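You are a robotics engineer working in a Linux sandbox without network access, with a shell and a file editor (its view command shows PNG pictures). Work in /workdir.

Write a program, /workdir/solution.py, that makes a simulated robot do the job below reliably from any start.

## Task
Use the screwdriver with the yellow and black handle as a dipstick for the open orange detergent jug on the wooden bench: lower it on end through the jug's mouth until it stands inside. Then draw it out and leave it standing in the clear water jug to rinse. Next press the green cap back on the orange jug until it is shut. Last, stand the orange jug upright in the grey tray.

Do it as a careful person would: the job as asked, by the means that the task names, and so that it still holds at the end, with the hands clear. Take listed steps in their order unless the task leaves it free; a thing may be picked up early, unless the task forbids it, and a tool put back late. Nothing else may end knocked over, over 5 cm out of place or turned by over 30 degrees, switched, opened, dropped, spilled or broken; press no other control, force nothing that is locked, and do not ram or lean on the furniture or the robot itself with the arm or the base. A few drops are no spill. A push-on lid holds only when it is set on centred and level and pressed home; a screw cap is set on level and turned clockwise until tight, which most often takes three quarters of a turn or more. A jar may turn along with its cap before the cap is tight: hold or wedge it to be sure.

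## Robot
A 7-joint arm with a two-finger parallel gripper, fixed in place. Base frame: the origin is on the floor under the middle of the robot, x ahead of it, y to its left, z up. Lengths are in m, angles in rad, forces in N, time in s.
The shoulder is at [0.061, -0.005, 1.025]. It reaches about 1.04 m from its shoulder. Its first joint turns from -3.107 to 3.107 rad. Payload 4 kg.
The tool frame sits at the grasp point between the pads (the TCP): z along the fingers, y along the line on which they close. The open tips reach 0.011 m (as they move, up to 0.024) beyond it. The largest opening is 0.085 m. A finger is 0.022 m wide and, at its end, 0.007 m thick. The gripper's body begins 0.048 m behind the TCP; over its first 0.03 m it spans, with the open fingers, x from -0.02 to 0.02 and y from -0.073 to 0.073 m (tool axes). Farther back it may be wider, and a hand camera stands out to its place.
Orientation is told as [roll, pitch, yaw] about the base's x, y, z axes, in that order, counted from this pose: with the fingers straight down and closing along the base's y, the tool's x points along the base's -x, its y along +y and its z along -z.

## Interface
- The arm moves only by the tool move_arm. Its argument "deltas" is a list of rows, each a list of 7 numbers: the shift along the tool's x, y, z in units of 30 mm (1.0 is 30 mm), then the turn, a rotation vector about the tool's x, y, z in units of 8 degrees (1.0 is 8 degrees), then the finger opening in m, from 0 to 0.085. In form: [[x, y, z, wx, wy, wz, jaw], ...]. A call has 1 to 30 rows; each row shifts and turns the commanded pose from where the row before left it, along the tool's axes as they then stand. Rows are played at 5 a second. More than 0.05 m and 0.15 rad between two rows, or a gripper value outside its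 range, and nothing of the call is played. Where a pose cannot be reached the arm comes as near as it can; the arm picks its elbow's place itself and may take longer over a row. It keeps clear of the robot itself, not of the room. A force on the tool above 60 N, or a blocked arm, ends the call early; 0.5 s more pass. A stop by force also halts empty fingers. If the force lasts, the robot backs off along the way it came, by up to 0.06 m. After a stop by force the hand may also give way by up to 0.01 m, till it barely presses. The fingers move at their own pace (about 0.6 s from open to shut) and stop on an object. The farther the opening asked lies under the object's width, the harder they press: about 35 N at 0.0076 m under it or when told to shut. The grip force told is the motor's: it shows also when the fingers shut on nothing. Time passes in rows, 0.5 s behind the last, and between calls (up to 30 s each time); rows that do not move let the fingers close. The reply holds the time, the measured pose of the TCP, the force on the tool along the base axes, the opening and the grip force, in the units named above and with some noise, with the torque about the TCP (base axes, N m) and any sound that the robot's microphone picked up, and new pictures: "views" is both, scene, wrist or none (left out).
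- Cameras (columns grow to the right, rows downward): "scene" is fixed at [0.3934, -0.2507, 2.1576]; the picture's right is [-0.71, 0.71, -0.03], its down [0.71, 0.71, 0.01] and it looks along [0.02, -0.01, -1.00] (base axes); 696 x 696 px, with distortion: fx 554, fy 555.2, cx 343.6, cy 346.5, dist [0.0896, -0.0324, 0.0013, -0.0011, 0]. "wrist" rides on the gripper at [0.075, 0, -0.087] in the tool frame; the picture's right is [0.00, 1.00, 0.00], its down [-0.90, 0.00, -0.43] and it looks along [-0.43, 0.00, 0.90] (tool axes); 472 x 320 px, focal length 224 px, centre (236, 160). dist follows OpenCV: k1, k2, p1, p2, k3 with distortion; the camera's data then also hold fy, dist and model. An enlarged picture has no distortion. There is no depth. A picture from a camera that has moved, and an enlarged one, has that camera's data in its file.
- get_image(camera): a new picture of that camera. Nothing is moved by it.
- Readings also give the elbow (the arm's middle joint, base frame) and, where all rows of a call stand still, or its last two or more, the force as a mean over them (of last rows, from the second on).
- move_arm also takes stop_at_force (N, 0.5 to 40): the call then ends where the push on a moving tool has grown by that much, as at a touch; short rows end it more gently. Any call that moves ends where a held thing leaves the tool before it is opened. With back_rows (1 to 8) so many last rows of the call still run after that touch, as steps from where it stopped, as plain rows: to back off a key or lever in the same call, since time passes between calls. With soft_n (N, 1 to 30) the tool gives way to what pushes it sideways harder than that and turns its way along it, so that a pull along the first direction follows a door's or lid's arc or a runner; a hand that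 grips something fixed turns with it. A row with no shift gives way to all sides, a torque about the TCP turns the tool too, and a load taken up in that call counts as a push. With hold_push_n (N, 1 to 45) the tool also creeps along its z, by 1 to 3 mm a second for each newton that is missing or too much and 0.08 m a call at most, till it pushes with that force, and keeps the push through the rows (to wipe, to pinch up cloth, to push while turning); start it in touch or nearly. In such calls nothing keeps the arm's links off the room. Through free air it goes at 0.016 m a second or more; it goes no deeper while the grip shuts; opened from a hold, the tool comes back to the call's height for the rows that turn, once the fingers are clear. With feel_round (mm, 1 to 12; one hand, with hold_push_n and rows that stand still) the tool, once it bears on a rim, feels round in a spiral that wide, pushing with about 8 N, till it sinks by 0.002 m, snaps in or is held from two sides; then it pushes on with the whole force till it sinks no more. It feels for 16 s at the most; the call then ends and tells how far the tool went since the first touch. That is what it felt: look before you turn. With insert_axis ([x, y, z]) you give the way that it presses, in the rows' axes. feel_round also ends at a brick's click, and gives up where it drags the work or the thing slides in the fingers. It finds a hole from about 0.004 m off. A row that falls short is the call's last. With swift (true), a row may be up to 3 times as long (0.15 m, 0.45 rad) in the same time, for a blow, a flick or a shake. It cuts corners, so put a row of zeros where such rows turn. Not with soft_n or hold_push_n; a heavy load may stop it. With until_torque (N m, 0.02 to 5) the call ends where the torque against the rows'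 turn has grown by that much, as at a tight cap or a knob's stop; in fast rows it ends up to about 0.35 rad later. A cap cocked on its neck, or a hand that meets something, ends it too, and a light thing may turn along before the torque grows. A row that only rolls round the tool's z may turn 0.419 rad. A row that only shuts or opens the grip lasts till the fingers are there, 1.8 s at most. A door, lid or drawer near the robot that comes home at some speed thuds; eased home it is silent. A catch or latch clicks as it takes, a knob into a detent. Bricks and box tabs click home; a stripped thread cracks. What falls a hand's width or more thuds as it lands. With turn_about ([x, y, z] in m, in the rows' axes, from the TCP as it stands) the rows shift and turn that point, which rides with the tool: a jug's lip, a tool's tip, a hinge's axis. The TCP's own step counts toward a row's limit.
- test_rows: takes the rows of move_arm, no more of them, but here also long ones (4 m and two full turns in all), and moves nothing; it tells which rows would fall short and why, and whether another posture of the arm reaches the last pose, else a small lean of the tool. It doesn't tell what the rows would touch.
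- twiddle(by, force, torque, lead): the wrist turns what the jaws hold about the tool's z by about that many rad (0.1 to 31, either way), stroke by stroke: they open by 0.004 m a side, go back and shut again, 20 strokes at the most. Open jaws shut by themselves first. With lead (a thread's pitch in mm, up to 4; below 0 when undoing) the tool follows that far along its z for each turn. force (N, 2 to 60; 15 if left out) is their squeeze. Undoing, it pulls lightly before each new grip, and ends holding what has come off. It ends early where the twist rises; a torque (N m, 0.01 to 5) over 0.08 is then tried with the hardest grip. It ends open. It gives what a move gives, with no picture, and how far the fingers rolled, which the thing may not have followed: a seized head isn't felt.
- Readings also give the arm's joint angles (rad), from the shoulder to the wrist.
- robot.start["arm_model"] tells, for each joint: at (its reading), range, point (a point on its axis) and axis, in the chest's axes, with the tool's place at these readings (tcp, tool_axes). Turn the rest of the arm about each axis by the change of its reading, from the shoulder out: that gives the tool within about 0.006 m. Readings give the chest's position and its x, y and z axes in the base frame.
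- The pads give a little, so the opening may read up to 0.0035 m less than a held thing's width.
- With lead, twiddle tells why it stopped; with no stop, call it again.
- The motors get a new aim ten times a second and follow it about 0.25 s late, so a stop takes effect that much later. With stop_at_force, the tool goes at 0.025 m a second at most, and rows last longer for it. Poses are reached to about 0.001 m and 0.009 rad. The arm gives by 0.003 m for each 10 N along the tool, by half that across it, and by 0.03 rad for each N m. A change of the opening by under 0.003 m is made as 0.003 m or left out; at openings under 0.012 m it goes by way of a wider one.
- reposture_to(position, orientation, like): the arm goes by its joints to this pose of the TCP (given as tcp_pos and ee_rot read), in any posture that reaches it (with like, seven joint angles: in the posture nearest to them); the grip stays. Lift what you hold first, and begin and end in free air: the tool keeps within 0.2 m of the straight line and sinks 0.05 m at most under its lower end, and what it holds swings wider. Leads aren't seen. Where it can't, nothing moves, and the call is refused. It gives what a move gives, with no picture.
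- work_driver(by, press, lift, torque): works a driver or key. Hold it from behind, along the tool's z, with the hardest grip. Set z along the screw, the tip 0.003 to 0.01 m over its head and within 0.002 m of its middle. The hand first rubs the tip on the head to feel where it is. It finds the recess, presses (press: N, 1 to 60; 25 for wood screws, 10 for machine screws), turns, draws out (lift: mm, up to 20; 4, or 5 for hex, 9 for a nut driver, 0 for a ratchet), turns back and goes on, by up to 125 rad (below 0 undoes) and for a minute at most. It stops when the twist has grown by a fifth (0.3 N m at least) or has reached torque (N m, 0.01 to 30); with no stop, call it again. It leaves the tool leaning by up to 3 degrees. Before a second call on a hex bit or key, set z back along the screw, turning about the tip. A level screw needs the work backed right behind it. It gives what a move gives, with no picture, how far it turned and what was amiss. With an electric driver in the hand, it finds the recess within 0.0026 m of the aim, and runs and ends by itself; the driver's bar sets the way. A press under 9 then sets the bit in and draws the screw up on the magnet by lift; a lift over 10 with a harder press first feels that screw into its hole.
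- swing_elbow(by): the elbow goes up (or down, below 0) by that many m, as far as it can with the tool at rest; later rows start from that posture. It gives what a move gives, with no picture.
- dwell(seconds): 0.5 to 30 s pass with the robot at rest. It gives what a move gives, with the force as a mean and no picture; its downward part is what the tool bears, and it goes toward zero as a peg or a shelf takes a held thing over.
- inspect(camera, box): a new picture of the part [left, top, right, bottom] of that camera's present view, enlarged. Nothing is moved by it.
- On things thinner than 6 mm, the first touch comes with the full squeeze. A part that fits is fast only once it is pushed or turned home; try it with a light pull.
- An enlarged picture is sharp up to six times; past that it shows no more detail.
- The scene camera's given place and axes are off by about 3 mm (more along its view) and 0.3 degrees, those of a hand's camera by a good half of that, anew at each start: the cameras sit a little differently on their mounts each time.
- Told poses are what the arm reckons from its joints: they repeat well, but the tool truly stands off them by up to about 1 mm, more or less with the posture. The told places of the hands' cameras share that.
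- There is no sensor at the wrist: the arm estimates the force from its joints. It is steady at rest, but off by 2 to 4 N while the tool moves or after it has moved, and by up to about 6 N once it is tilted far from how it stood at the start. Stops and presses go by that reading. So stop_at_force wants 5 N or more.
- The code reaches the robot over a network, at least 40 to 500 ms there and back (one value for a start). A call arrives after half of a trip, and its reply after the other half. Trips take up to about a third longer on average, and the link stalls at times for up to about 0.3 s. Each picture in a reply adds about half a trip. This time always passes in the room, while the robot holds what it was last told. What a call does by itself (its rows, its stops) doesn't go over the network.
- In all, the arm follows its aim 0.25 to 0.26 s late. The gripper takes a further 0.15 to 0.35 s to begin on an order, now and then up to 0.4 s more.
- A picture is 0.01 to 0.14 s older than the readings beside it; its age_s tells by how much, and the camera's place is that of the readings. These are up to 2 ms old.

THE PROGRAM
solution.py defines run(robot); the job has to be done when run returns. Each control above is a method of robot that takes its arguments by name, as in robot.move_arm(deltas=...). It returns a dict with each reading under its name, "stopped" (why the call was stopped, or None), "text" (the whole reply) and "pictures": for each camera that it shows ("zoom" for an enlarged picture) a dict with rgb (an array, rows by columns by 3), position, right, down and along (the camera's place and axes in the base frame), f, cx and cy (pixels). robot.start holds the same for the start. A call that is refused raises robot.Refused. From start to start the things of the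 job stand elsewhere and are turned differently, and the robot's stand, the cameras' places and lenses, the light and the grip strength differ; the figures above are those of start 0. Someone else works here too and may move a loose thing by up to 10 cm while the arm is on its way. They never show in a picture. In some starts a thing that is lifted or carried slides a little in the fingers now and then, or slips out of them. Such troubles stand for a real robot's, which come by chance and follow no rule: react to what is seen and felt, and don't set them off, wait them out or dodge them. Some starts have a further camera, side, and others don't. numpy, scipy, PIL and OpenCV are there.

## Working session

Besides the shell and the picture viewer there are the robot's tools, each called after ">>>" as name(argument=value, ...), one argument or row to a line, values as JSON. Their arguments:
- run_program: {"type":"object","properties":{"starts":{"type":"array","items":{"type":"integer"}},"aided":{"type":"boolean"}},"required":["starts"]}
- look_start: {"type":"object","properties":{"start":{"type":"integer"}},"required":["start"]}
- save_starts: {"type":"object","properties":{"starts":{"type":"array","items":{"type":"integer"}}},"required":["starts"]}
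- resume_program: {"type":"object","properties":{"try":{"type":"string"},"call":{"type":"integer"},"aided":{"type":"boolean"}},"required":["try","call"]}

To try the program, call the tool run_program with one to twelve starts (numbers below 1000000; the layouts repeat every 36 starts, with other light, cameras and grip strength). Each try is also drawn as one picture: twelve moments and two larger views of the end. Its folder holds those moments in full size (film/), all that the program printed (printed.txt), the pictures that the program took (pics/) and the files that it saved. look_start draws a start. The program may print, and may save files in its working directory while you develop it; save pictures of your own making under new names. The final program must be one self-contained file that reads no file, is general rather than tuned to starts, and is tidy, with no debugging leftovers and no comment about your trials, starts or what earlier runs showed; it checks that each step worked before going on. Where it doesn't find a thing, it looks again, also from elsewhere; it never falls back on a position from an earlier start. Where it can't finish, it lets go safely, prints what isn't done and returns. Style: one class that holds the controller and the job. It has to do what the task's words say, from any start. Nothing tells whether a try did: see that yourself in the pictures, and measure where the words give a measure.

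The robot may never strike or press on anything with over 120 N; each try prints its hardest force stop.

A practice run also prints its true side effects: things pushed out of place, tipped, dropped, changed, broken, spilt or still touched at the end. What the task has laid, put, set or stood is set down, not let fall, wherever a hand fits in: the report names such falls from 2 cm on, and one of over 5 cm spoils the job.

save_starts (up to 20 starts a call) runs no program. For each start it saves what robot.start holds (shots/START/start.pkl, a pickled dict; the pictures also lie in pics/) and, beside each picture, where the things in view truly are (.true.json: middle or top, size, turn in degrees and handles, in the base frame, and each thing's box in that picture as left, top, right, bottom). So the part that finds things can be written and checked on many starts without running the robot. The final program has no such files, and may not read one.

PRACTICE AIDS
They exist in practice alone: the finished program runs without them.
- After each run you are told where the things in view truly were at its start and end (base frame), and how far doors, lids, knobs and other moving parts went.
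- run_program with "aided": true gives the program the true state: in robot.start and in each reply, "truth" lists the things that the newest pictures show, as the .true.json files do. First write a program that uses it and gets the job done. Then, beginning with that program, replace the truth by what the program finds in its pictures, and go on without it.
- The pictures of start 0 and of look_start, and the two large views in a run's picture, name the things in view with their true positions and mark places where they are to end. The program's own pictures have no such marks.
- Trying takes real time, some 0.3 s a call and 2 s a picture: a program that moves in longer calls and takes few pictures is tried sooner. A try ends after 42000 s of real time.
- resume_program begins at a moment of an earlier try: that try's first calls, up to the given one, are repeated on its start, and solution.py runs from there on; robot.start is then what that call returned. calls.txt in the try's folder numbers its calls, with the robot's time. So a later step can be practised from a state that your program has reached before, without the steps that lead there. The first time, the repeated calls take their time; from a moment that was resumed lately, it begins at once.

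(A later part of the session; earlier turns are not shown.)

```bash
cd /workdir/runs; grep -v "survey" 010_start15/log.txt | cut -c1-210 | head -190; tail -8 010_start15/log.txt | cut -c1-260
```

```text
0 CLEAR ['standing the screwdriver in the orange jug', 'standing the screwdriver in the water jug', 'pressing the cap shut', 'standing the orange jug in the tray']
1  grip 0.085 0.0851 0.0
17   loc orange jug True [ 0.514 -0.358  0.88   5.588  0.   ] moved None err [1 5 1] -1
17   loc water jug True [ 0.231 -0.655  0.88   2.525  0.   ] moved None err [ 3 -1  0] 2
17   loc cap True [ 0.548 -0.228  0.88   0.     0.   ] moved None
17   loc tray True [ 0.766 -0.122  0.88   1.791  0.   ] moved None err [4 4 0] 0
17   loc screwdriver True [ 0.266 -0.464  0.895  2.588  0.   ] moved None err [1 2 0] 0
23  mv dip/stand_driver_in/take_driver/pick_up_driver/look_down_at/travel [ 0.34  -0.493  1.045 -1.054  0.45 ] 1 err [0 0 0] [0.5, 1.4, -0.5] 0.0851 
24 PIC 3 dip/stand_driver_in/take_driver/pick_up_driver/look_down_at
24   loc screwdriver True [ 0.265 -0.463  0.895  2.573  0.   ] moved [0 1 0] err [1 3 0] 0
26  grip 0.065 0.0651 0.0
32  mv dip/stand_driver_in/take_driver/pick_up_driver/approach/travel [ 0.282 -0.473  0.967 -3.71  -0.436] 1 err [0 0 0] [1.3, 1.0, -0.2] 0.0651 
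35 PIC 4 dip/stand_driver_in/take_driver/pick_up_driver/approach
35   loc screwdriver True [ 0.266 -0.469  0.895  2.584  0.   ] moved [ 0 -6  0] err [ 1 -3  0] 0
39  mv dip/stand_driver_in/take_driver/pick_up_driver/lower [ 0.282 -0.479  0.907 -3.71  -0.436] 1 err [-1  0  0] [0.8, 0.3, 0.3] 0.0651 
41  grip 0 0.0333 29.2
43  mv dip/stand_driver_in/take_driver/pick_up_driver [ 0.282 -0.479  0.967 -3.71  -0.436] 1 err [0 0 1] [0.8, 1.1, -0.3] 0.0333 
44 PIC 5 dip/stand_driver_in/take_driver
44   held screwdriver [24 -1 -1] 26.1 1.4 err [ 0 -1  3] tip [-2 -3 -2]
58  mv dip/stand_driver_in/look_aslant_at/travel [ 0.418 -0.284  1.139 -0.67   0.45 ] 2 err [-1  0  1] [1.2, 0.0, -0.7] 0.0333 
59 PIC 6 dip/stand_driver_in/look_aslant_at
59   held screwdriver [22 -3  0] 25.7 51.7 err [-1  3  1] tip [4 6 0]
59   loc orange jug True [ 0.514 -0.36   0.88   5.588  0.   ] moved [ 0 -2  0] err [1 3 1] -1
63  mv dip/stand_driver_in/travel [ 0.504 -0.362  1.261 -0.159  1.122] 2 err [ 1 -1 -1] [2.2, 0.6, 0.7] 0.0329 
64 PIC 7 dip/stand_driver_in
64   held screwdriver [23 -3 -2] 26.8 90.7 err [-4  3  1] tip [6 6 1]
65  mv dip/stand_driver_in/settle [ 0.504 -0.362  1.259 -0.17   1.103] 1 err [0 0 1] [1.8, 1.0, -0.6] 0.0329 
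67  mv dip/stand_driver_in/settle [ 0.504 -0.362  1.259 -0.17   1.103] 1 err [ 0  0 -1] [1.7, 1.0, -0.2] 0.0329 
72  mv dip/stand_driver_in/lower [ 0.504 -0.362  1.159 -0.17   1.103] 1 err [-2  0 -1] [1.6, 0.5, 1.1] 0.0329 
76  mv dip/stand_driver_in/lower [ 0.515 -0.364  1.093 -0.17   0.972] 1 err [-2 -1 -1] [0.8, 1.2, -0.6] 0.0329 
79  mv dip/stand_driver_in/set_down [ 0.515 -0.364  1.058 -0.17   0.972] 1 err [-1  0 17] [1.5, 0.1, 0.3] 0.0329 TOUCH
80  grip 0.065 0.0655 0.1
82  mv dip/stand_driver_in [ 0.449 -0.352  1.12  -0.166  0.972] 1 err [-1  0  1] [1.2, 1.4, 0.2] 0.0655 
83 PIC 8 dip/stand_driver_in
83   loc tray True [ 0.763 -0.12   0.88   1.791  0.   ] moved [-3  2  0] err [1 6 0] 0
83   loc screwdriver True [ 0.53  -0.362  1.093 -0.111  1.418] moved [ 5  0 -3] err [-1  3 -1] -6
85  mv rinse/stand_driver_in/take_driver/draw_driver_from/approach/travel [ 0.45  -0.351  1.119 -0.133  0.982] 1 err [ 0 -1  1] [0.8, 1.2, 0.6] 0.0655 
86 PIC 9 rinse/stand_driver_in/take_driver/draw_driver_from/approach
86   loc screwdriver True [ 0.53  -0.362  1.092 -0.119  1.414] moved [0 0 0] err [-1  3 -1] -7
91  mv rinse/stand_driver_in/take_driver/draw_driver_from/lower [ 0.516 -0.36   1.075 -0.133  0.982] 1 err [ 0  0 -1] [0.6, 0.1, 1.4] 0.0655 
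93  grip 0 0.0329 29.5
96  mv rinse/stand_driver_in/take_driver/draw_driver_from/lower [ 0.502 -0.359  1.097 -0.133  1.138] 1 err [0 1 0] [2.3, -0.5, 0.5] 0.0329 
104  mv rinse/stand_driver_in/take_driver/draw_driver_from/lower [ 0.502 -0.359  1.262 -0.133  1.138] 1 err [1 0 0] [1.2, 1.7, -0.8] 0.0329 
105 PIC 10 rinse/stand_driver_in/take_driver
105   held screwdriver [24 -4 -1] 25.5 90.9 err [-4  4  1] tip [6 7 1]
111  mv rinse/stand_driver_in/look_aslant_at/travel [ 0.228 -0.512  1.139 -1.582  0.45 ] 2 err [ 0 -1  0] [-0.2, 1.0, -0.6] 0.0329 
112 PIC 11 rinse/stand_driver_in/look_aslant_at
112   held screwdriver [23 -2  1] 24.2 50.3 err [0 3 3] tip [12 -2 -2]
112   loc water jug True [ 0.233 -0.654  0.88   2.525  0.   ] moved [2 0 0] err [5 0 0] 2
116  mv rinse/stand_driver_in/travel [ 0.233 -0.644  1.246 -1.836  1.148] 2 err [-1  0  0] [0.4, -0.3, -1.8] 0.0329 
117 PIC 12 rinse/stand_driver_in
117   held screwdriver [23 -2 -1] 25.0 90.3 err [2 4 1] tip [ 9 -4  1]
118  mv rinse/stand_driver_in/settle [ 0.233 -0.646  1.245 -1.836  1.135] 1 err [-1  0 -1] [1.0, 0.7, -1.2] 0.0325 
120  mv rinse/stand_driver_in/settle [ 0.233 -0.646  1.245 -1.836  1.135] 1 err [ 1 -1  0] [0.6, 0.7, -1.0] 0.0325 
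125  mv rinse/stand_driver_in/lower [ 0.233 -0.646  1.16  -1.836  1.135] 1 err [1 0 1] [1.0, -0.3, -0.7] 0.0325 
129  mv rinse/stand_driver_in/lower [ 0.222 -0.689  1.087 -1.836  0.821] 1 err [0 0 1] [1.4, -0.7, -0.7] 0.0325 
133  mv rinse/stand_driver_in/set_down [ 0.222 -0.689  1.052 -1.836  0.821] 1 err [ 0  0 18] [0.6, -0.5, 0.9] 0.0325 TOUCH
134  grip 0.065 0.0651 0.0
136  mv rinse/stand_driver_in [ 0.237 -0.632  1.125 -1.839  0.819] 1 err [0 0 0] [0.0, -0.3, -0.7] 0.0655 
137 PIC 13 rinse/stand_driver_in
137   loc water jug True [ 0.231 -0.651  0.88   2.547  0.   ] moved [-3  3  0] err [2 3 0] 3
137   loc screwdriver True [ 0.219 -0.709  1.084 -1.775  1.24 ] moved [-1 -5 -4] err [ 2  3 -1] -1
142  mv shut_jug/take_cap/look_down_at/travel [ 0.521 -0.215  1.029 -0.436  0.45 ] 1 err [-1  1  0] [0.6, -0.4, -0.2] 0.0655 
143 PIC 14 shut_jug/take_cap/look_down_at
143   loc cap True [ 0.547 -0.228  0.88   0.     0.   ] moved [-2  0  0] err [0 3 0] -135
145  mv shut_jug/take_cap/approach/travel [ 0.547 -0.228  0.964 -0.7    0.45 ] 1 err [0 0 0] [0.7, 1.8, 0.0] 0.0655 
146 PIC 15 shut_jug/take_cap/approach
146   loc cap True [ 0.548 -0.229  0.88   0.     0.   ] moved [ 1 -1  0] err [1 2 0] -135
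149  mv shut_jug/take_cap/lower [ 0.548 -0.229  0.904 -0.7    0.45 ] 1 err [ 0  0 35] [1.0, 1.6, 1.9] 0.0655 TOUCH
149 TROUBLE Trouble: the hand met something on its way
149 CLEAR ['pressing the cap shut', 'standing the orange jug in the tray']
152  mv get_clear [ 0.548 -0.229  0.999 -0.704  0.456] 1 err [0 1 0] [0.5, -1.5, 0.0] 0.0655 
153  grip 0.085 0.0851 0.0
165   loc orange jug True [ 0.514 -0.358  0.88   5.648  0.   ] moved [0 2 0] err [0 4 1] 2
165   loc water jug True [ 0.233 -0.651  0.88   2.57   0.   ] moved [3 0 0] err [5 3 0] 4
165   loc cap True [ 0.548 -0.228  0.88   0.     0.   ] moved [0 1 0]
165   loc tray True [ 0.766 -0.121  0.88   1.799  0.   ] moved [ 2 -1  0] err [4 5 0] 0
165   loc screwdriver True [ 0.217 -0.707  1.084 -1.885  1.248] moved [-2  2  1] err [ 1  5 -1] -8
173  mv shut_jug/take_cap/look_down_at/travel [ 0.521 -0.215  1.029 -0.437  0.45 ] 1 err [2 0 0] [-0.3, -0.2, 1.2] 0.0851 
174 PIC 19 shut_jug/take_cap/look_down_at
174   loc cap True [ 0.547 -0.228  0.88   0.     0.   ] moved [-1  0  0] err [0 4 0] -135
176  mv shut_jug/take_cap/approach/travel [ 0.547 -0.228  0.964 -0.962  0.45 ] 1 err [0 0 0] [0.7, -0.6, 0.3] 0.0851 
178 PIC 20 shut_jug/take_cap/approach
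178   loc cap True [ 0.549 -0.229  0.88   0.     0.   ] moved [ 2 -1  0] err [2 3 0] -135
182  mv shut_jug/take_cap/lower [ 0.549 -0.229  0.904 -0.962  0.45 ] 1 err [0 0 0] [0.0, 0.0, 1.1] 0.0851 
184  grip 0 0.0721 29.9
185 PIC 21 shut_jug/take_cap
185   held cap [-8 -2 21] -24.7 1.3 err [2 2 1] true tilt 0
187  mv shut_jug/take_cap [ 0.549 -0.229  0.964 -0.962  0.45 ] 1 err [0 0 1] [-0.2, 0.7, 0.5] 0.0721 
190  mv shut_jug/set_cap_on/approach/travel [ 0.429 -0.294  1.108 -0.669  0.431] 1 err [-1  0  0] [1.1, 1.1, 0.0] 0.0721 
191 PIC 22 shut_jug/set_cap_on/approach
191   held cap [-9 -3 22] -24.2 0.4 err [2 2 1] true tilt 1
191   loc orange jug True [ 0.515 -0.36   0.88   5.618  0.   ] moved [ 2 -2  0] err [1 3 1] 0
194  mv shut_jug/set_cap_on [ 0.513 -0.361  1.094 -0.669  0.422] 1 err [1 0 0] [0.5, 0.3, -0.7] 0.0721 
195  mv shut_jug/set_cap_on/settle [ 0.513 -0.361  1.077 -0.669  0.422] 1 err [0 0 0] [0.2, 0.8, 0.7] 0.0721 
197  mv shut_jug/set_cap_on/settle [ 0.513 -0.361  1.077 -0.669  0.422] 1 err [1 0 0] [0.0, -0.1, 0.2] 0.0721 
200  mv shut_jug/set_cap_on [ 0.513 -0.361  1.044 -0.669  0.422] 1 err [ 1  0 13] [-0.9, 0.5, 0.5] 0.0721 TOUCH
202  grip 0.085 0.0851 0.0
204  mv shut_jug/set_cap_on [ 0.513 -0.361  1.116 -0.671  0.421] 1 err [-1  0  0] [0.9, 0.2, -0.7] 0.0851 
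205 PIC 23 shut_jug/set_cap_on
205   loc cap True [ 0.515 -0.359  1.033  0.     0.   ] moved [-1  0  0] err [1 3 1] -151
206  mv shut_jug/press_cap/approach/travel [ 0.513 -0.358  1.137 -0.668  0.45 ] 1 err [0 0 0] [1.5, -0.2, 0.5] 0.0851 
207 PIC 24 shut_jug/press_cap/approach
207   loc cap True [ 0.515 -0.359  1.034  0.     0.   ] moved [0 0 1] err [1 3 2] -151
209  grip 0 0.0 24.0
214  mv shut_jug/press_cap [ 0.513 -0.358  1.085 -0.668  0.45 ] 1 err [ 0  0 12] [0.0, 0.4, 1.5] 0.0 TOUCH
215  mv shut_jug/press_cap [ 0.513 -0.357  1.095 -0.662  0.45 ] 1 err [0 0 2] [-0.4, 0.8, 5.0] 0.0 
216  mv shut_jug/press_cap [ 0.513 -0.357  1.092 -0.662  0.45 ] 1 err [0 0 5] [-0.7, 1.2, 7.6] 0.0 
217  mv shut_jug/press_cap [ 0.513 -0.357  1.09  -0.662  0.45 ] 1 err [0 0 7] [-1.1, 1.6, 11.5] 0.0 
218  mv shut_jug/press_cap [ 0.513 -0.357  1.087 -0.662  0.45 ] 1 err [ 0  0 10] [-1.2, 1.9, 14.0] 0.0 
219 HEARD ['heard: snap'] shut_jug/press_cap
219  mv shut_jug/press_cap [ 0.513 -0.357  1.085 -0.662  0.45 ] 1 err [-1  0 11] [-2.4, 2.7, 15.5] 0.0 
220  mv shut_jug/press_cap [ 0.513 -0.358  1.137 -0.668  0.45 ] 1 err [0 0 0] [0.3, -0.1, 0.6] 0.0 
223  grip 0.085 0.0851 0.2
224 PIC 25 shut_jug/press_cap
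224   loc cap True [ 0.515 -0.359  1.033  0.     0.   ] moved [ 0  0 -1] err [1 2 2] -151
228  mv stow_jug/look_down_at/travel [ 0.736 -0.116  1.029 -0.17   0.45 ] 3 err [ 0  1 -1] [0.8, 0.5, 0.7] 0.0851 
229 PIC 26 stow_jug/look_down_at
229   loc tray True [ 0.762 -0.122  0.88   1.803  0.   ] moved [-4 -1  0] err [0 4 0] 0
234  mv stow_jug/look_aslant_at/travel [ 0.42  -0.285  1.139 -0.669  0.45 ] 1 err [ 1 -1  0] [0.1, 0.8, 0.0] 0.0851 
235 PIC 27 stow_jug/look_aslant_at
235   loc orange jug True [ 0.517 -0.36   0.88   5.622  0.   ] moved [2 0 0] err [3 2 1] -1
238  mv stow_jug/approach/travel [ 0.515 -0.359  1.116 -0.406  0.45 ] 1 err [ 0 -1 -1] [-0.6, 1.3, -0.4] 0.0851 
239 PIC 28 stow_jug/approach
239   loc cap True [ 0.515 -0.359  1.032  0.     0.   ] moved [ 0  0 -1] err [1 2 1] -151
242  mv stow_jug/lower [ 0.515 -0.359  1.056 -0.406  0.45 ] 1 err [0 0 0] [-0.2, 0.4, 2.3] 0.0851 
244  grip 0 0.0717 30.0
246  mv stow_jug [ 0.515 -0.359  1.096 -0.406  0.45 ] 1 err [ 0  0 -1] [1.3, -0.2, -3.1] 0.0717 
251  mv stow_jug/carry_to_tray/travel [ 0.647 -0.223  1.096 -0.442  0.45 ] 1 err [ 0 -1 -1] [0.7, 1.6, -2.5] 0.0717 
252 PIC 29 stow_jug/carry_to_tray
252   loc tray True [ 0.763 -0.123  0.88   1.795  0.   ] moved [ 1 -1  0] err [1 3 0] 0
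256  mv stow_jug/carry_to_tray/travel [ 0.758 -0.108  1.096 -0.472  0.45 ] 1 err [0 1 1] [0.3, -0.6, -2.9] 0.0717 
261  mv stow_jug/set_down [ 0.758 -0.108  1.045 -0.472  0.45 ] 1 err [-1  1 15] [1.6, 1.1, -1.0] 0.0717 TOUCH
262  grip 0.085 0.0851 0.1
264  mv stow_jug [ 0.758 -0.107  1.121 -0.47   0.447] 1 err [ 0  0 -1] [0.8, 0.4, 0.2] 0.0851 
264 CLEAR []
265  grip 0.085 0.0851 0.0
280   loc orange jug True [ 0.773 -0.102  0.88  -0.666  0.   ] moved [16  5 -5] err [15  7 -3] 3
280   loc water jug True [ 0.233 -0.651  0.88   2.566  0.   ] moved [0 0 0] err [5 3 0] 4
280   loc cap True [ 0.759 -0.105  1.035  0.     0.   ] moved [ 2  2 -2]
280   loc tray True [ 0.765 -0.122  0.88   1.795  0.   ] moved [2 1 0] err [3 4 0] 0
280   loc screwdriver True [ 0.217 -0.707  1.084 -1.893  1.246] moved [0 0 0] err [ 1  5 -1] -8
289  mv shut_jug/take_cap/look_down_at/travel [ 0.73  -0.1    1.184 -0.149  0.45 ] 1 err [-2  3 -2] [0.3, 0.3, 1.2] 0.0851 
292  mv shut_jug/take_cap/look_down_at/travel/settle [ 0.73  -0.1    1.184 -0.149  0.45 ] 1 err [-2  3 -2] [0.6, -0.4, 1.5] 0.0851 
294  mv shut_jug/take_cap/look_down_at/travel/settle [ 0.73  -0.1    1.184 -0.149  0.45 ] 1 err [ 0  0 -1] [-0.3, 1.0, 0.8] 0.0851 
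295 PIC 33 shut_jug/take_cap/look_down_at
295   loc cap True [ 0.757 -0.105  1.04   0.     0.   ] moved [-3  0  6] err [0 3 5] -148
297  mv shut_jug/take_cap/approach/travel [ 0.757 -0.105  1.125 -0.15   0.45 ] 1 err [-1  1  1] [0.9, 0.1, 1.2] 0.0851 
300 PIC 34 shut_jug/take_cap/approach
300   loc orange jug False [ 0.773 -0.102  0.88  -0.666  0.   ] moved [0 0 0]
300   loc cap True [ 0.757 -0.105  1.038  0.     0.   ] moved [ 0  0 -3] err [0 3 3] -148
303  mv shut_jug/take_cap/lower [ 0.757 -0.105  1.065 -0.15   0.45 ] 1 err [-1 -1  0] [-0.4, -0.2, 1.7] 0.0851 
305  grip 0 0.0724 29.9
307  mv shut_jug/take_cap [ 0.757 -0.105  1.125 -0.15   0.45 ] 1 err [-1  0  0] [1.2, 1.2, -2.8] 0.0721 
309  mv shut_jug/set_cap_on/approach/travel [ 0.669 -0.088  1.112 -0.143  0.45 ] 1 err [-1 -1  0] [1.0, 1.5, -3.3] 0.0721 
311 PIC 35 shut_jug/set_cap_on/approach
311   held cap [-13  -2  30] -25.1 0.7 err [ 0  2 -2] true tilt 1
311   loc orange jug False [ 0.773 -0.102  0.88  -0.666  0.   ] moved [0 0 0]
311 TROUBLE Trouble: the orange jug is not seen where it was
311 CLEAR ['pressing the cap shut', 'standing the orange jug in the tray']
326   loc orange jug False [ 0.773 -0.102  0.88  -0.666  0.   ] moved [0 0 0]
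326   loc water jug True [ 0.233 -0.652  0.88   2.566  0.   ] moved [ 0 -1  0] err [5 2 0] 4
326   loc tray True [ 0.764 -0.122  0.88   1.791  0.   ] moved [ 0 -1  0] err [2 4 0] 0
326   loc screwdriver True [ 0.217 -0.707  1.084 -1.9    1.252] moved [0 0 0] err [1 5 0] -9
352   loc orange jug False [ 0.773 -0.102  0.88  -0.666  0.   ] moved [0 0 0]
352   loc water jug True [ 0.231 -0.653  0.88   2.543  0.   ] moved [-3 -1  0] err [2 1 0] 3
352   loc tray True [ 0.764 -0.122  0.88   1.799  0.   ] moved [0 0 0] err [2 4 0] 0
352   loc screwdriver True [ 0.216 -0.708  1.084 -1.833  1.249] moved [ 0 -1  0] err [0 4 0] -5
352 TROUBLE Trouble: not seen: orange jug
352 CLEAR ['pressing the cap shut', 'standing the orange jug in the tray']
372   loc orange jug False [ 0.773 -0.102  0.88  -0.666  0.   ] moved [0 0 0]
372   loc water jug True [ 0.233 -0.655  0.88   2.543  0.   ] moved [ 2 -2  0] err [ 4 -1  0] 3
372   loc tray True [ 0.764 -0.122  0.88   1.799  0.   ] moved [0 0 0] err [2 4 0] 0
372   loc screwdriver True [ 0.217 -0.707  1.085 -1.894  1.259] moved [1 1 1] err [1 5 0] -8
398   loc orange jug False [ 0.773 -0.102  0.88  -0.666  0.   ] moved [0 0 0]
398   loc water jug True [ 0.231 -0.653  0.88   2.54   0.   ] moved [-2  2  0] err [2 1 0] 3
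398   loc tray True [ 0.764 -0.122  0.88   1.799  0.   ] moved [0 0 0] err [2 4 0] 0
398   loc screwdriver True [ 0.216 -0.707  1.084 -1.835  1.251] moved [ 0 -1  0] err [0 5 0] -5
398 TROUBLE Trouble: not seen: orange jug
398 CLEAR ['pressing the cap shut', 'standing the orange jug in the tray']
417   loc orange jug False [ 0.773 -0.102  0.88  -0.666  0.   ] moved [0 0 0]
417   loc water jug True [ 0.232 -0.654  0.88   2.536  0.   ] moved [ 1 -1  0] err [3 0 0] 2
417   loc tray True [ 0.765 -0.122  0.88   1.799  0.   ] moved [1 0 0] err [3 4 0] 0
417   loc screwdriver True [ 0.217 -0.707  1.085 -1.86   1.26 ] moved [0 1 1] err [0 5 0] -6
444   loc orange jug False [ 0.773 -0.102  0.88  -0.666  0.   ] moved [0 0 0]
444   loc water jug True [ 0.231 -0.654  0.88   2.536  0.   ] moved [-1  0  0] err [3 0 0] 2
444   loc tray True [ 0.765 -0.122  0.88   1.799  0.   ] moved [ 0 -1  0] err [3 4 0] 0
444   loc screwdriver True [ 0.217 -0.708  1.084 -1.841  1.252] moved [ 0 -1 -1] err [2 4 0] -3
444 TROUBLE Trouble: not seen: orange jug
444 CLEAR ['pressing the cap shut', 'standing the orange jug in the tray']
736 TROUBLE Trouble: the arm was stopped in row 13: the force on the tool passed its limit at 77 N (the readings are from after the stop); the commanded pose is now the measured one
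737  mv give_up/let_go_below [ 0.617 -0.151  0.88  -0.781  0.511] 1 err [  0   0 161] [0.6, 0.3, -0.5] 0.0721 TOUCH
739  grip 0.085 0.0847 0.0
739 CLEAR ['pressing the cap shut', 'standing the orange jug in the tray']
742  mv give_up/get_clear [ 0.617 -0.151  1.1   -0.782  0.51 ] 1 err [ 0 -1  1] [0.3, 0.1, -0.8] 0.0847 
743  grip 0.085 0.0847 0.1
743 TROUBLE Not done: pressing the cap shut
743 TROUBLE Not done: standing the orange jug in the tray
```

```bash
cd /workdir; wc -l dev/*.py; ls runs | tail -30
```

```text
   138 dev/aid.py
    26 dev/c1.py
    35 dev/cam.py
   142 dev/core.py
    11 dev/data.py
    48 dev/dbg.py
    11 dev/e1.py
    26 dev/e2.py
    27 dev/e3.py
    15 dev/e4.py
    18 dev/e5.py
    26 dev/e6.py
    18 dev/e7.py
    28 dev/e8.py
    37 dev/e9.py
     9 dev/ed.py
   101 dev/eyes.py
    65 dev/fake.py
    42 dev/lib.py
    13 dev/ls.py
    11 dev/mont.py
    18 dev/r1.py
    32 dev/r2.py
    18 dev/r3.py
    25 dev/r4.py
    27 dev/r5.py
    13 dev/sheet.py
  1104 dev/sol.py
    18 dev/t1.py
    23 dev/t2.py
    18 dev/t3.py
    35 dev/t4.py
    12 dev/t5.py
    11 dev/tab.py
  2201 total
003_start0
004_start0
005_start0
006_start0
007_start0
008_start1
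008_start2
008_start3
008_start4
008_start5
008_start6
009_start10
009_start11
009_start12
009_start13
009_start14
009_start7
009_start8
009_start9
010_start15
010_start16
```

```bash
cd /workdir; sed -n 1,420p dev/sol.py
```

```text
"""Dip the screwdriver in the detergent jug, rinse it, shut the jug and stand it in the tray.

Things are found with the wrist camera: each has a model of coloured convex parts, which is
fitted to the pictures. Moves are planned with a model of the hand made of balls.

A pose is (x, y, z, heading, tilt). For the tool, the heading is that of its camera side, and a
tilt swings the fingers from straight down toward it. For a thing, the heading is that of its x
axis, and a tilt raises that axis.
"""
import itertools

import cv2
import numpy as np
from scipy.spatial.transform import Rotation

UP = np.array([0, 0, 1.0])
RISE = np.array([0, 0, 1.0, 0, 0])


def heading(angle):
    return np.stack([np.cos(angle), np.sin(angle), np.zeros_like(angle)], -1)


def wrap(angle):
    return (angle + np.pi) % (2 * np.pi) - np.pi


def tool_axes(pose):
    """The tool's x, y and z as columns, for one pose or an array of poses."""
    level, tilt = heading(pose[..., 3]), pose[..., 4:5]
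    return np.stack([level * np.cos(tilt) + UP * np.sin(tilt), heading(pose[..., 3] - np.pi / 2),
                     level * np.sin(tilt) - UP * np.cos(tilt)], -1)


def thing_axes(pose):
    return tool_axes(pose) * (1, -1, -1)


def place(pose, points):
    """Where points of a thing's model lie in the base frame."""
    return pose[:3] + np.asarray(points) @ thing_axes(pose).T


def middle_of(name, pose):
    return place(pose, np.mean(BULK[name], 0)[:3])


def bearing(point):
    return np.arctan2(point[..., 1] - SHOULDER[1], point[..., 0] - SHOULDER[0])


def apart(a, b):
    return np.linalg.norm(a[..., :2] - b[..., :2], axis=-1)


def span(a, b):
    """The length of the way between two poses, with their turns counted in."""
    return np.linalg.norm((b - a)[..., :3], axis=-1) + 0.2 * np.linalg.norm((b - a)[..., 3:], axis=-1)


def crowding(room):
    """The cost of having little room round the arm."""
    return np.where(room > 0.004, 30 * np.maximum(0.035 - room, 0), np.inf)


def hold_on(tool, pose):
    return np.r_[(pose - tool)[:3] @ tool_axes(tool), wrap((pose - tool)[3:])]


def carried(tool, hold):
    return tool + np.r_[tool_axes(tool) @ hold[:3], hold[3:]]


def tool_for(pose, hold):
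    """The tool's pose that brings what it holds so to this pose, with the wrist least wound."""
    tool = pose - hold * (0, 0, 0, 1, 1)
    tool[..., :3] -= tool_axes(tool) @ hold[:3]
    tool[..., 3] = bearing(tool) + wrap(tool[..., 3] - bearing(tool))
    return tool


def drawn_back(tool):
    return tool - np.r_[0.08 * tool_axes(tool)[:, 2], 0, 0]


def lathe(*profile, axis=2, square=0.0):
    """Corners of a round (or squarish) solid with these pairs of height and radius."""
    a = np.linspace(0, 2 * np.pi, 24, endpoint=False)
    ring = heading(a) * (1 + square * np.sin(2 * a[:, None]) ** 2)
    return np.roll(np.vstack([ring * r + UP * h for h, r in profile]), axis - 2, 1)


def block(xs, ys, zs=(0,)):
    return np.array(list(itertools.product(xs, ys, zs)), float)


def bars(radius, *corners):
    """The pieces of a handle that runs through these (x, z) corners."""
    knob = radius * np.vstack([np.eye(3), -np.eye(3)])
    return [np.vstack([knob + (x, 0, z) for x, z in pair]) for pair in zip(corners, corners[1:])]


# The robot. A hold is a pose relative to the tool: a place in its axes, then two angles added.
SHOULDER = np.array([0.06, 0, 1.025])
UPPER_ARM, FOREARM, HAND = 0.421, 0.314, 0.3095
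OPEN, AJAR = 0.085, 0.065
LOOK_DOWN = 0.45  # the tilt at which the camera looks straight down
CAMERA = np.array([0.075, 0, -0.087, 0, 0])
FINGERTIP = np.array([-0.009, 0, 0.024, 0, 0])  # the lower edge of the shut, tilted fingers
HAND_BALLS = [(0, 0, -0.075, 0.03), (0, 0, -0.1, 0.04), (0, 0, -0.14, 0.042), (0, 0, -0.18, 0.042),
              (0, 0, -0.22, 0.042), (0, 0, -0.26, 0.048), (0, 0, -0.31, 0.065),
              (-0.035, 0, -0.105, 0.03), (0.083, 0, -0.1, 0.025), (0.055, 0, -0.115, 0.015),
              (0.062, 0.025, -0.15, 0.028), (0.062, -0.025, -0.15, 0.028)]
# The left finger's outline in the picture, at openings of 0.085 m and 0.033 m.
FINGER_OUTLINE = np.array([
    [(0, 275), (25, 260), (60, 262), (88, 243), (118, 206), (142, 190), (154, 192), (159, 218),
     (132, 283), (131, 320), (0, 320)],
    [(0, 318), (112, 232), (150, 234), (166, 215), (178, 188), (195, 182), (203, 186), (204, 215),
     (196, 262), (193, 320), (0, 320)]], float)

# The work place. The bench's own frame sits at the middle of its front edge, x toward the wall.
TOP = 0.88
BENCH_SIDE = np.array([0.32, -0.32, TOP, -np.pi / 4, 0])  # where the first look for it goes
FURNITURE = np.array([  # boxes as x, y and z ranges in that frame
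    (0, 0.5, -0.52, 0.52, -1, 0),  # bench
    (0.293, 0.5, -0.3, 0.35, 0, 0.035), (0.273, 0.5, 0.05, 0.4, 0, 0.07),  # tools at its back
    (0.363, 0.5, 0.01, 0.51, 0.165, 0.46),  # cabinet
    (0.393, 0.5, -0.52, -0.01, 0.12, 0.39), (0.233, 0.5, -0.6, 0.6, 0.7, 1.4),  # shelves
    (0.498, 2, -2, 2, -1, 2), (-2, 2, -2, -0.57, -1, 2), (-2, 2, 0.575, 2, -1, 2)])  # walls, rack
SURVEYS = [[(0, 0.27, 0.5), (0, 0, 0.5), (0, -0.27, 0.5)],  # camera places in that frame
           [(0.12, -0.33, 0.44), (0.12, -0.11, 0.44), (0.12, 0.11, 0.44), (0.12, 0.33, 0.44)]]

# The things. Jugs have their handle along x. The screwdriver's origin is in its yellow butt.
JUG, WATER, CAP, TRAY, DRIVER = 'orange jug', 'water jug', 'cap', 'tray', 'screwdriver'
BUTT, BENCH = 'butt', 'bench'
THINGS = (JUG, WATER, CAP, TRAY, DRIVER)
FLOOR = 0.004  # thickness of the jugs' and the tray's bottoms
RIM = {JUG: 0.165, WATER: 0.15}
LEAN = {JUG: np.radians(7.5), WATER: np.radians(18)}  # of the screwdriver when it rests on the rim
TIP_OFFSET = 0.014  # from the jug's axis to the tip of the leaning screwdriver
SEAT = 0.152  # height of the cap's foot when it sits on the neck
CAP_HEIGHT, CAP_GRIP = 0.038, 0.024
LENGTH = 0.211  # from the screwdriver's origin to its tip
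BUTT_HOLD = np.array([0.0227, 0, 0.0024, 0, np.radians(25)])
WIDTH = {DRIVER: 0.0335, CAP: 0.072}

COLOURS = {'none': 0, 'blank': 0, 'orange': 1, 'yellow': 2, 'black': 0.7, 'steel': 0.5, 'green': 1,
           'blue': 3, 'water': 1, 'grey': 1, 'wood': 1, 'other': 1}  # with their weights in a fit
CODE = {colour: i for i, colour in enumerate(COLOURS)}
WEIGHTS = np.array(list(COLOURS.values()), np.float32)
YELLOW_BUTT = lathe((0.005, 0.005), (0.002, 0.0105), (-0.004, 0.016), (-0.014, 0.0175),
                    axis=0, square=0.06) * (1, 1, 0.93)
PARTS = {
    JUG: [('orange', lathe((0, 0.045), (0.006, 0.048), (0.115, 0.048), (0.147, 0.03))),
          ('orange', lathe((0.147, 0.0295), (0.165, 0.0295))), ('blank', lathe((0.165, 0.028)))]
    + [('orange', bar) for bar in bars(0.0065, (0.045, 0.11), (0.085, 0.103), (0.085, 0.04),
                                       (0.045, 0.03))],
    WATER: [('water', lathe((0.07, 0.051), (0.077, 0.053)))]
    + [('blue', bar) for bar in bars(0.006, (0.06, 0.131), (0.094, 0.13), (0.093, 0.037),
                                     (0.056, 0.036))],
    CAP: [('green', lathe((0, 0.036), (CAP_HEIGHT, 0.034)))],
    TRAY: [('grey', block((-0.09, 0.09), (-0.06, 0.06), (0, 0.03)))],
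    DRIVER: [('yellow', YELLOW_BUTT),
             ('black', lathe((-0.015, 0.0175), (-0.04, 0.0177), (-0.076, 0.0098),
                             axis=0, square=0.06) * (1, 1, 0.93)),
             ('yellow', lathe((-0.077, 0.0114), (-0.097, 0.0114), (-0.101, 0.009), axis=0)),
             ('steel', lathe((-0.101, 0.003), (-0.207, 0.003), axis=0))],
    BUTT: [('yellow', YELLOW_BUTT)],
    BENCH: [('wood', block((0, 0.1), (-0.52, 0.52))), ('other', block((-0.06, 0), (-0.52, 0.52)))]
    + [('wood', block((0.1, 0.25), (0.44 * s, 0.52 * s))) for s in (-1, 1)]
    + [('other', block((0, 0.25), (0.52 * s, 0.56 * s))) for s in (-1, 1)]}
# How a thing is first spotted: the colour, height and radius of a patch, and its origin's height.
PATCH = {JUG: ('orange', 0.09, 0.035, 0), WATER: ('water', 0.07, 0.03, 0),
         CAP: ('green', 0.025, 0.02, 0), TRAY: ('grey', 0.015, 0.04, 0),
         DRIVER: ('yellow', 0.016, 0.008, 0.0155), BUTT: ('yellow', 0.205, 0.008, 0.209)}
# The colour that must end at a thing's outline, and how much it counts where it doesn't.
HALO = {JUG: ('orange', 1), WATER: ('blue', 1), CAP: ('green', 1), TRAY: ('grey', 2),
        DRIVER: ('black', 1), BUTT: ('yellow', 1)}
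BULK = {  # balls that stand for a thing in planning
    JUG: [(0, 0, 0.05, 0.05), (0, 0, 0.105, 0.049), (0, 0, 0.142, 0.034), (0.075, 0, 0.105, 0.02)],
    WATER: [(0, 0, 0.105, 0.05), (0.082, 0, 0.128, 0.02)]
    + [(*(0.042 * heading(a))[:2], 0.137, 0.02) for a in np.arange(12) * np.pi / 6],
    CAP: [(0, 0, 0.019, 0.038)],
    TRAY: [(x, y, 0.012, 0.036) for x in (-0.06, -0.02, 0.02, 0.06) for y in (-0.03, 0.03)],
    DRIVER: [(-x, 0, 0, 0.019 if x < 0.1 else 0.008) for x in np.linspace(0.005, 0.205, 9)]}
GOOD_MATCH = 0.35
SLIDE, TURN, LIFT = 0.008 * np.eye(5)[:2], 0.12 * np.eye(5)[3:4], 0.004 * np.eye(5)[2:3]
MARGIN = 0.022  # kept round the arm on its way
ATTEMPTS = 12


class DetergentJob:
    """The controller and the job. A step that goes wrong raises RuntimeError and is tried again."""

    def __init__(self, robot):
        self.robot = robot
        self.reading = robot.start
        self.jaw = OPEN
        roll = robot.start['joint angles'][6]
        self.pose = np.array([0, 0, 0, bearing(np.array(robot.start['tcp_pos'])) + roll, 0])
        self.rebase()
        self.heard = ''
        self.random = np.random.default_rng(0)
        self.bench = BENCH_SIDE
        self.wood = None  # the bench's colour, against which all others are judged
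        self.mount = np.zeros(3)  # correction of the camera's place, in the tool's axes
        self.things = {}  # poses at which things last rested
        self.held = {}  # holds of what is carried
        self.level = False  # whether the load has to stay level and low
        self.dipped = self.rinsing = self.shut = self.stowed = False

    # ---- The job ----

    def run(self):
        for _ in range(ATTEMPTS):
            try:
                self.get_clear()
                self.survey()
                if not self.steps_left():
                    return
                for step, _ in self.steps_left():
                    step()
            except (RuntimeError, self.robot.Refused) as trouble:
                print(f'Trouble: {trouble}')
        self.give_up()

    def steps_left(self):
        steps = [(self.dipped, self.dip, 'standing the screwdriver in the orange jug'),
                 (self.rinsing, self.rinse, 'standing the screwdriver in the water jug'),
                 (self.shut, self.shut_jug, 'pressing the cap shut'),
                 (self.stowed, self.stow_jug, 'standing the orange jug in the tray')]
        return [(step, text) for done, step, text in steps if not done]

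    def dip(self):
        self.stand_driver_in(JUG)
        self.dipped = True

    def rinse(self):
        self.stand_driver_in(WATER)
        self.rinsing = True

    def shut_jug(self):
        if not self.cap_is_seated():
            if CAP not in self.held:
                self.take_cap()
            self.set_cap_on()
        self.press_cap()
        self.shut = True

    def stow_jug(self):
        self.look_down_at(TRAY)
        self.look_aslant_at(JUG)
        _, grasp = self.approach(CAP, self.plan_jug_grasp)
        if not self.cap_is_seated():
            raise RuntimeError('the jug is not seen under its cap')
        self.things[JUG][:2] = self.things[CAP][:2]
        self.lower(grasp)
        self.take(CAP, JUG, level=True)
        self.move(self.pose + 0.04 * RISE, step=0.006)
        self.set_down(self.carry_to_tray(), OPEN)
        self.move(self.pose + 0.06 * RISE)
        self.stowed = True

    def get_clear(self):
        """Rises from wherever a step ended, and puts down what can't be carried about."""
        self.rebase()
        heights = np.arange(0, 0.25, 0.03)
        room = self.clearance(self.pose + np.outer(heights, RISE))
        if room[0] < 0.02:
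            self.feel(self.pose + heights[np.argmax(np.minimum(room, 0.025))] * RISE, 15)
        if self.level:
            self.put_down()
        if not self.held:
            self.grip(OPEN)

    def give_up(self):
        for step in (self.get_clear, self.put_down, self.let_go_below, self.get_clear):
            try:
                step()
            except (RuntimeError, self.robot.Refused) as trouble:
                print(f'Trouble: {trouble}')
        for _, text in self.steps_left():
            print(f'Not done: {text}')

    # ---- The screwdriver ----

    def take_driver(self):
        jug = self.driver_stands_in()
        if jug:
            self.draw_driver_from(jug)
        else:
            self.pick_up_driver()
        self.fit_held(self.look())

    def pick_up_driver(self):
        """Takes the lying screwdriver by its butt, having first moved it if there is no room."""
        for _ in range(3):
            self.look_down_at(DRIVER)
            self.grip(AJAR)
            above, grasp, *spot = self.approach(DRIVER, self.plan_lying_grasp)
            self.lower(grasp)
            self.take(DRIVER, level=bool(spot))
            if not spot:
                return self.move(above, step=0.012)
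            self.move(grasp + 0.03 * RISE, step=0.01)
            self.travel(spot[0] + 0.03 * RISE)
            self.set_down(spot[0], AJAR)
            self.move(self.pose + 0.06 * RISE)
        raise RuntimeError('no room to take the screwdriver by its butt')

    def draw_driver_from(self, jug):
        _, grasp = self.approach(DRIVER, lambda: self.plan_standing_grasp(jug))
        self.lower(grasp)
        pose = self.things[DRIVER]
        lean = (np.pi / 2 - pose[4]) * np.cos(pose[3] - grasp[3])
        self.things[DRIVER] = np.r_[pose[:3], grasp[3], np.pi / 2 - lean]
        self.take(DRIVER)
        self.lower(self.upright_in(jug, grasp[3], 0.025), 10)
        self.lower(self.upright_in(jug, grasp[3], RIM[jug] + 0.025), 10)

    def plan_lying_grasp(self):
        """A grasp by the butt or, where there is no room for it, a move to where there is."""
        pose = self.things[DRIVER]
        grasp = tool_for(pose, BUTT_HOLD)
        if self.sweep([grasp + 0.06 * RISE, grasp], skip=[DRIVER]).min() >= 0.015:
            return [grasp + 0.06 * RISE, grasp]
        spots = self.free_spots(DRIVER, BUTT_HOLD)
        paths, costs = [], []
        for turn, tilt, depth in itertools.product((0, np.pi), (0, 0.2, -0.2, 0.45, 0.7), (0.044, 0.03)):
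            grasp = tool_for(np.r_[place(pose, (-depth, 0, 0)), pose[3] + turn, tilt],
                             np.array([0, 0, 0.011, 0, 0]))
            room = self.sweep([grasp + 0.06 * RISE, grasp], skip=[DRIVER]).min()
            if room > 0 and len(spots):
                hold = hold_on(grasp, pose)
                goals = tool_for(spots, hold)
                room = np.minimum(room, self.room_to_stand(goals, {DRIVER: hold}))
                cost = span(grasp, goals) + 0.3 * abs(tilt) - 2 * depth + crowding(room + 0.004)
                paths.append([grasp + 0.06 * RISE, grasp, goals[np.argmin(cost)]])
                costs.append(cost.min())
        if not np.isfinite(costs).any():
            raise RuntimeError('no room to take the screwdriver')
        return paths[np.argmin(costs)]

    def plan_standing_grasp(self, jug):
        pose = self.things[DRIVER]
        paths, costs = [], []
        for azimuth in np.r_[self.headings(pose), self.pose[3]]:
            lean = (np.pi / 2 - pose[4]) * heading(pose[3] - azimuth)
            grasp = tool_for(np.r_[pose[:3], azimuth, np.pi / 2 - lean[0]], BUTT_HOLD)
            paths.append([drawn_back(grasp), grasp, grasp + (RIM[jug] + 0.025) * RISE])
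            costs.append(5 * abs(lean[1]) + span(self.pose, paths[-1][0]))
        return self.choose(paths, costs, skip=[DRIVER, jug])[:2]

    def upright_in(self, jug, azimuth, height, lean=0.0, offset=0.0):
        """The tool's pose that has the screwdriver's tip at this height in the jug."""
        tip = self.things[jug][:3] + height * UP - offset * heading(azimuth)
        butt = tip + LENGTH * (np.cos(lean) * UP + np.sin(lean) * heading(azimuth))
        return tool_for(np.r_[butt, azimuth, np.pi / 2 - lean], self.held[DRIVER])

    def plan_insertion(self, jug):
        paths, costs = [], []
        for azimuth in self.headings(self.things[jug]):
            rest = self.upright_in(jug, azimuth, FLOOR, LEAN[jug], TIP_OFFSET)
            paths.append([self.upright_in(jug, azimuth, RIM[jug] + 0.025),
                          self.upright_in(jug, azimuth, 0.09), rest, drawn_back(rest)])
            aside = abs(azimuth - bearing(self.things[jug]))
            costs.append(0.5 * abs(aside - 0.5) + 0.1 * abs(azimuth - self.pose[3]))
        return self.choose(paths, costs, skip=[jug], low=True)

    def stand_driver_in(self, jug):
        if DRIVER not in self.held:
            self.take_driver()
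        for _ in range(4):
            self.look_aslant_at(jug)
            above = self.plan_insertion(jug)[0]
            self.travel(above)
            view = self.look()
            self.fit_held(view)
            if self.is_below(view, jug):
                break
        else:
            raise RuntimeError(f'the {jug} is not under the screwdriver')
        self.settle(self.upright_in(jug, above[3], RIM[jug] + 0.025))
        self.lower(self.upright_in(jug, above[3], 0.09), 6)
        rest = self.upright_in(jug, above[3], FLOOR, LEAN[jug], TIP_OFFSET)
        self.lower(rest + 0.02 * RISE, 6)
        self.set_down(rest, AJAR)
        self.move(drawn_back(self.pose), step=0.015)
        self.observe(DRIVER)
        if self.driver_stands_in() != jug:
            raise RuntimeError(f'the screwdriver does not stand in the {jug}')

    def driver_stands_in(self):
        pose = self.things[DRIVER]
        if DRIVER not in self.held and pose[4] > 1:
            return min((JUG, WATER), key=lambda jug: apart(pose, self.things[jug]))

    # ---- The cap ----

    def plan_cap_grasp(self):
        paths, costs = [], []
        for azimuth, tilt in itertools.product(self.headings(self.things[CAP]), (LOOK_DOWN, 0.6)):
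            grasp = np.r_[self.things[CAP][:3] + CAP_GRIP * UP, azimuth, tilt]
            paths.append([grasp + 0.06 * RISE, grasp])
            costs.append(0.3 * abs(azimuth - bearing(grasp)) + tilt)
        return self.choose(paths, costs, skip=[CAP, JUG] if self.cap_is_up() else [CAP], low=True)

    def take_cap(self):
        self.look_down_at(CAP)
        from_bench = not self.cap_is_up()
        above, grasp = self.approach(CAP, self.plan_cap_grasp)
        self.lower(grasp)
        self.take(CAP)
        if from_bench:  # its true height is known here, which shows the camera's error
            self.fit_held(self.look())
            error = carried(self.pose, self.held[CAP])[2] - TOP
            self.mount -= error * tool_axes(self.pose)[2]
        self.move(above, step=0.012)

    def cap_over_neck(self, azimuth, height):
```

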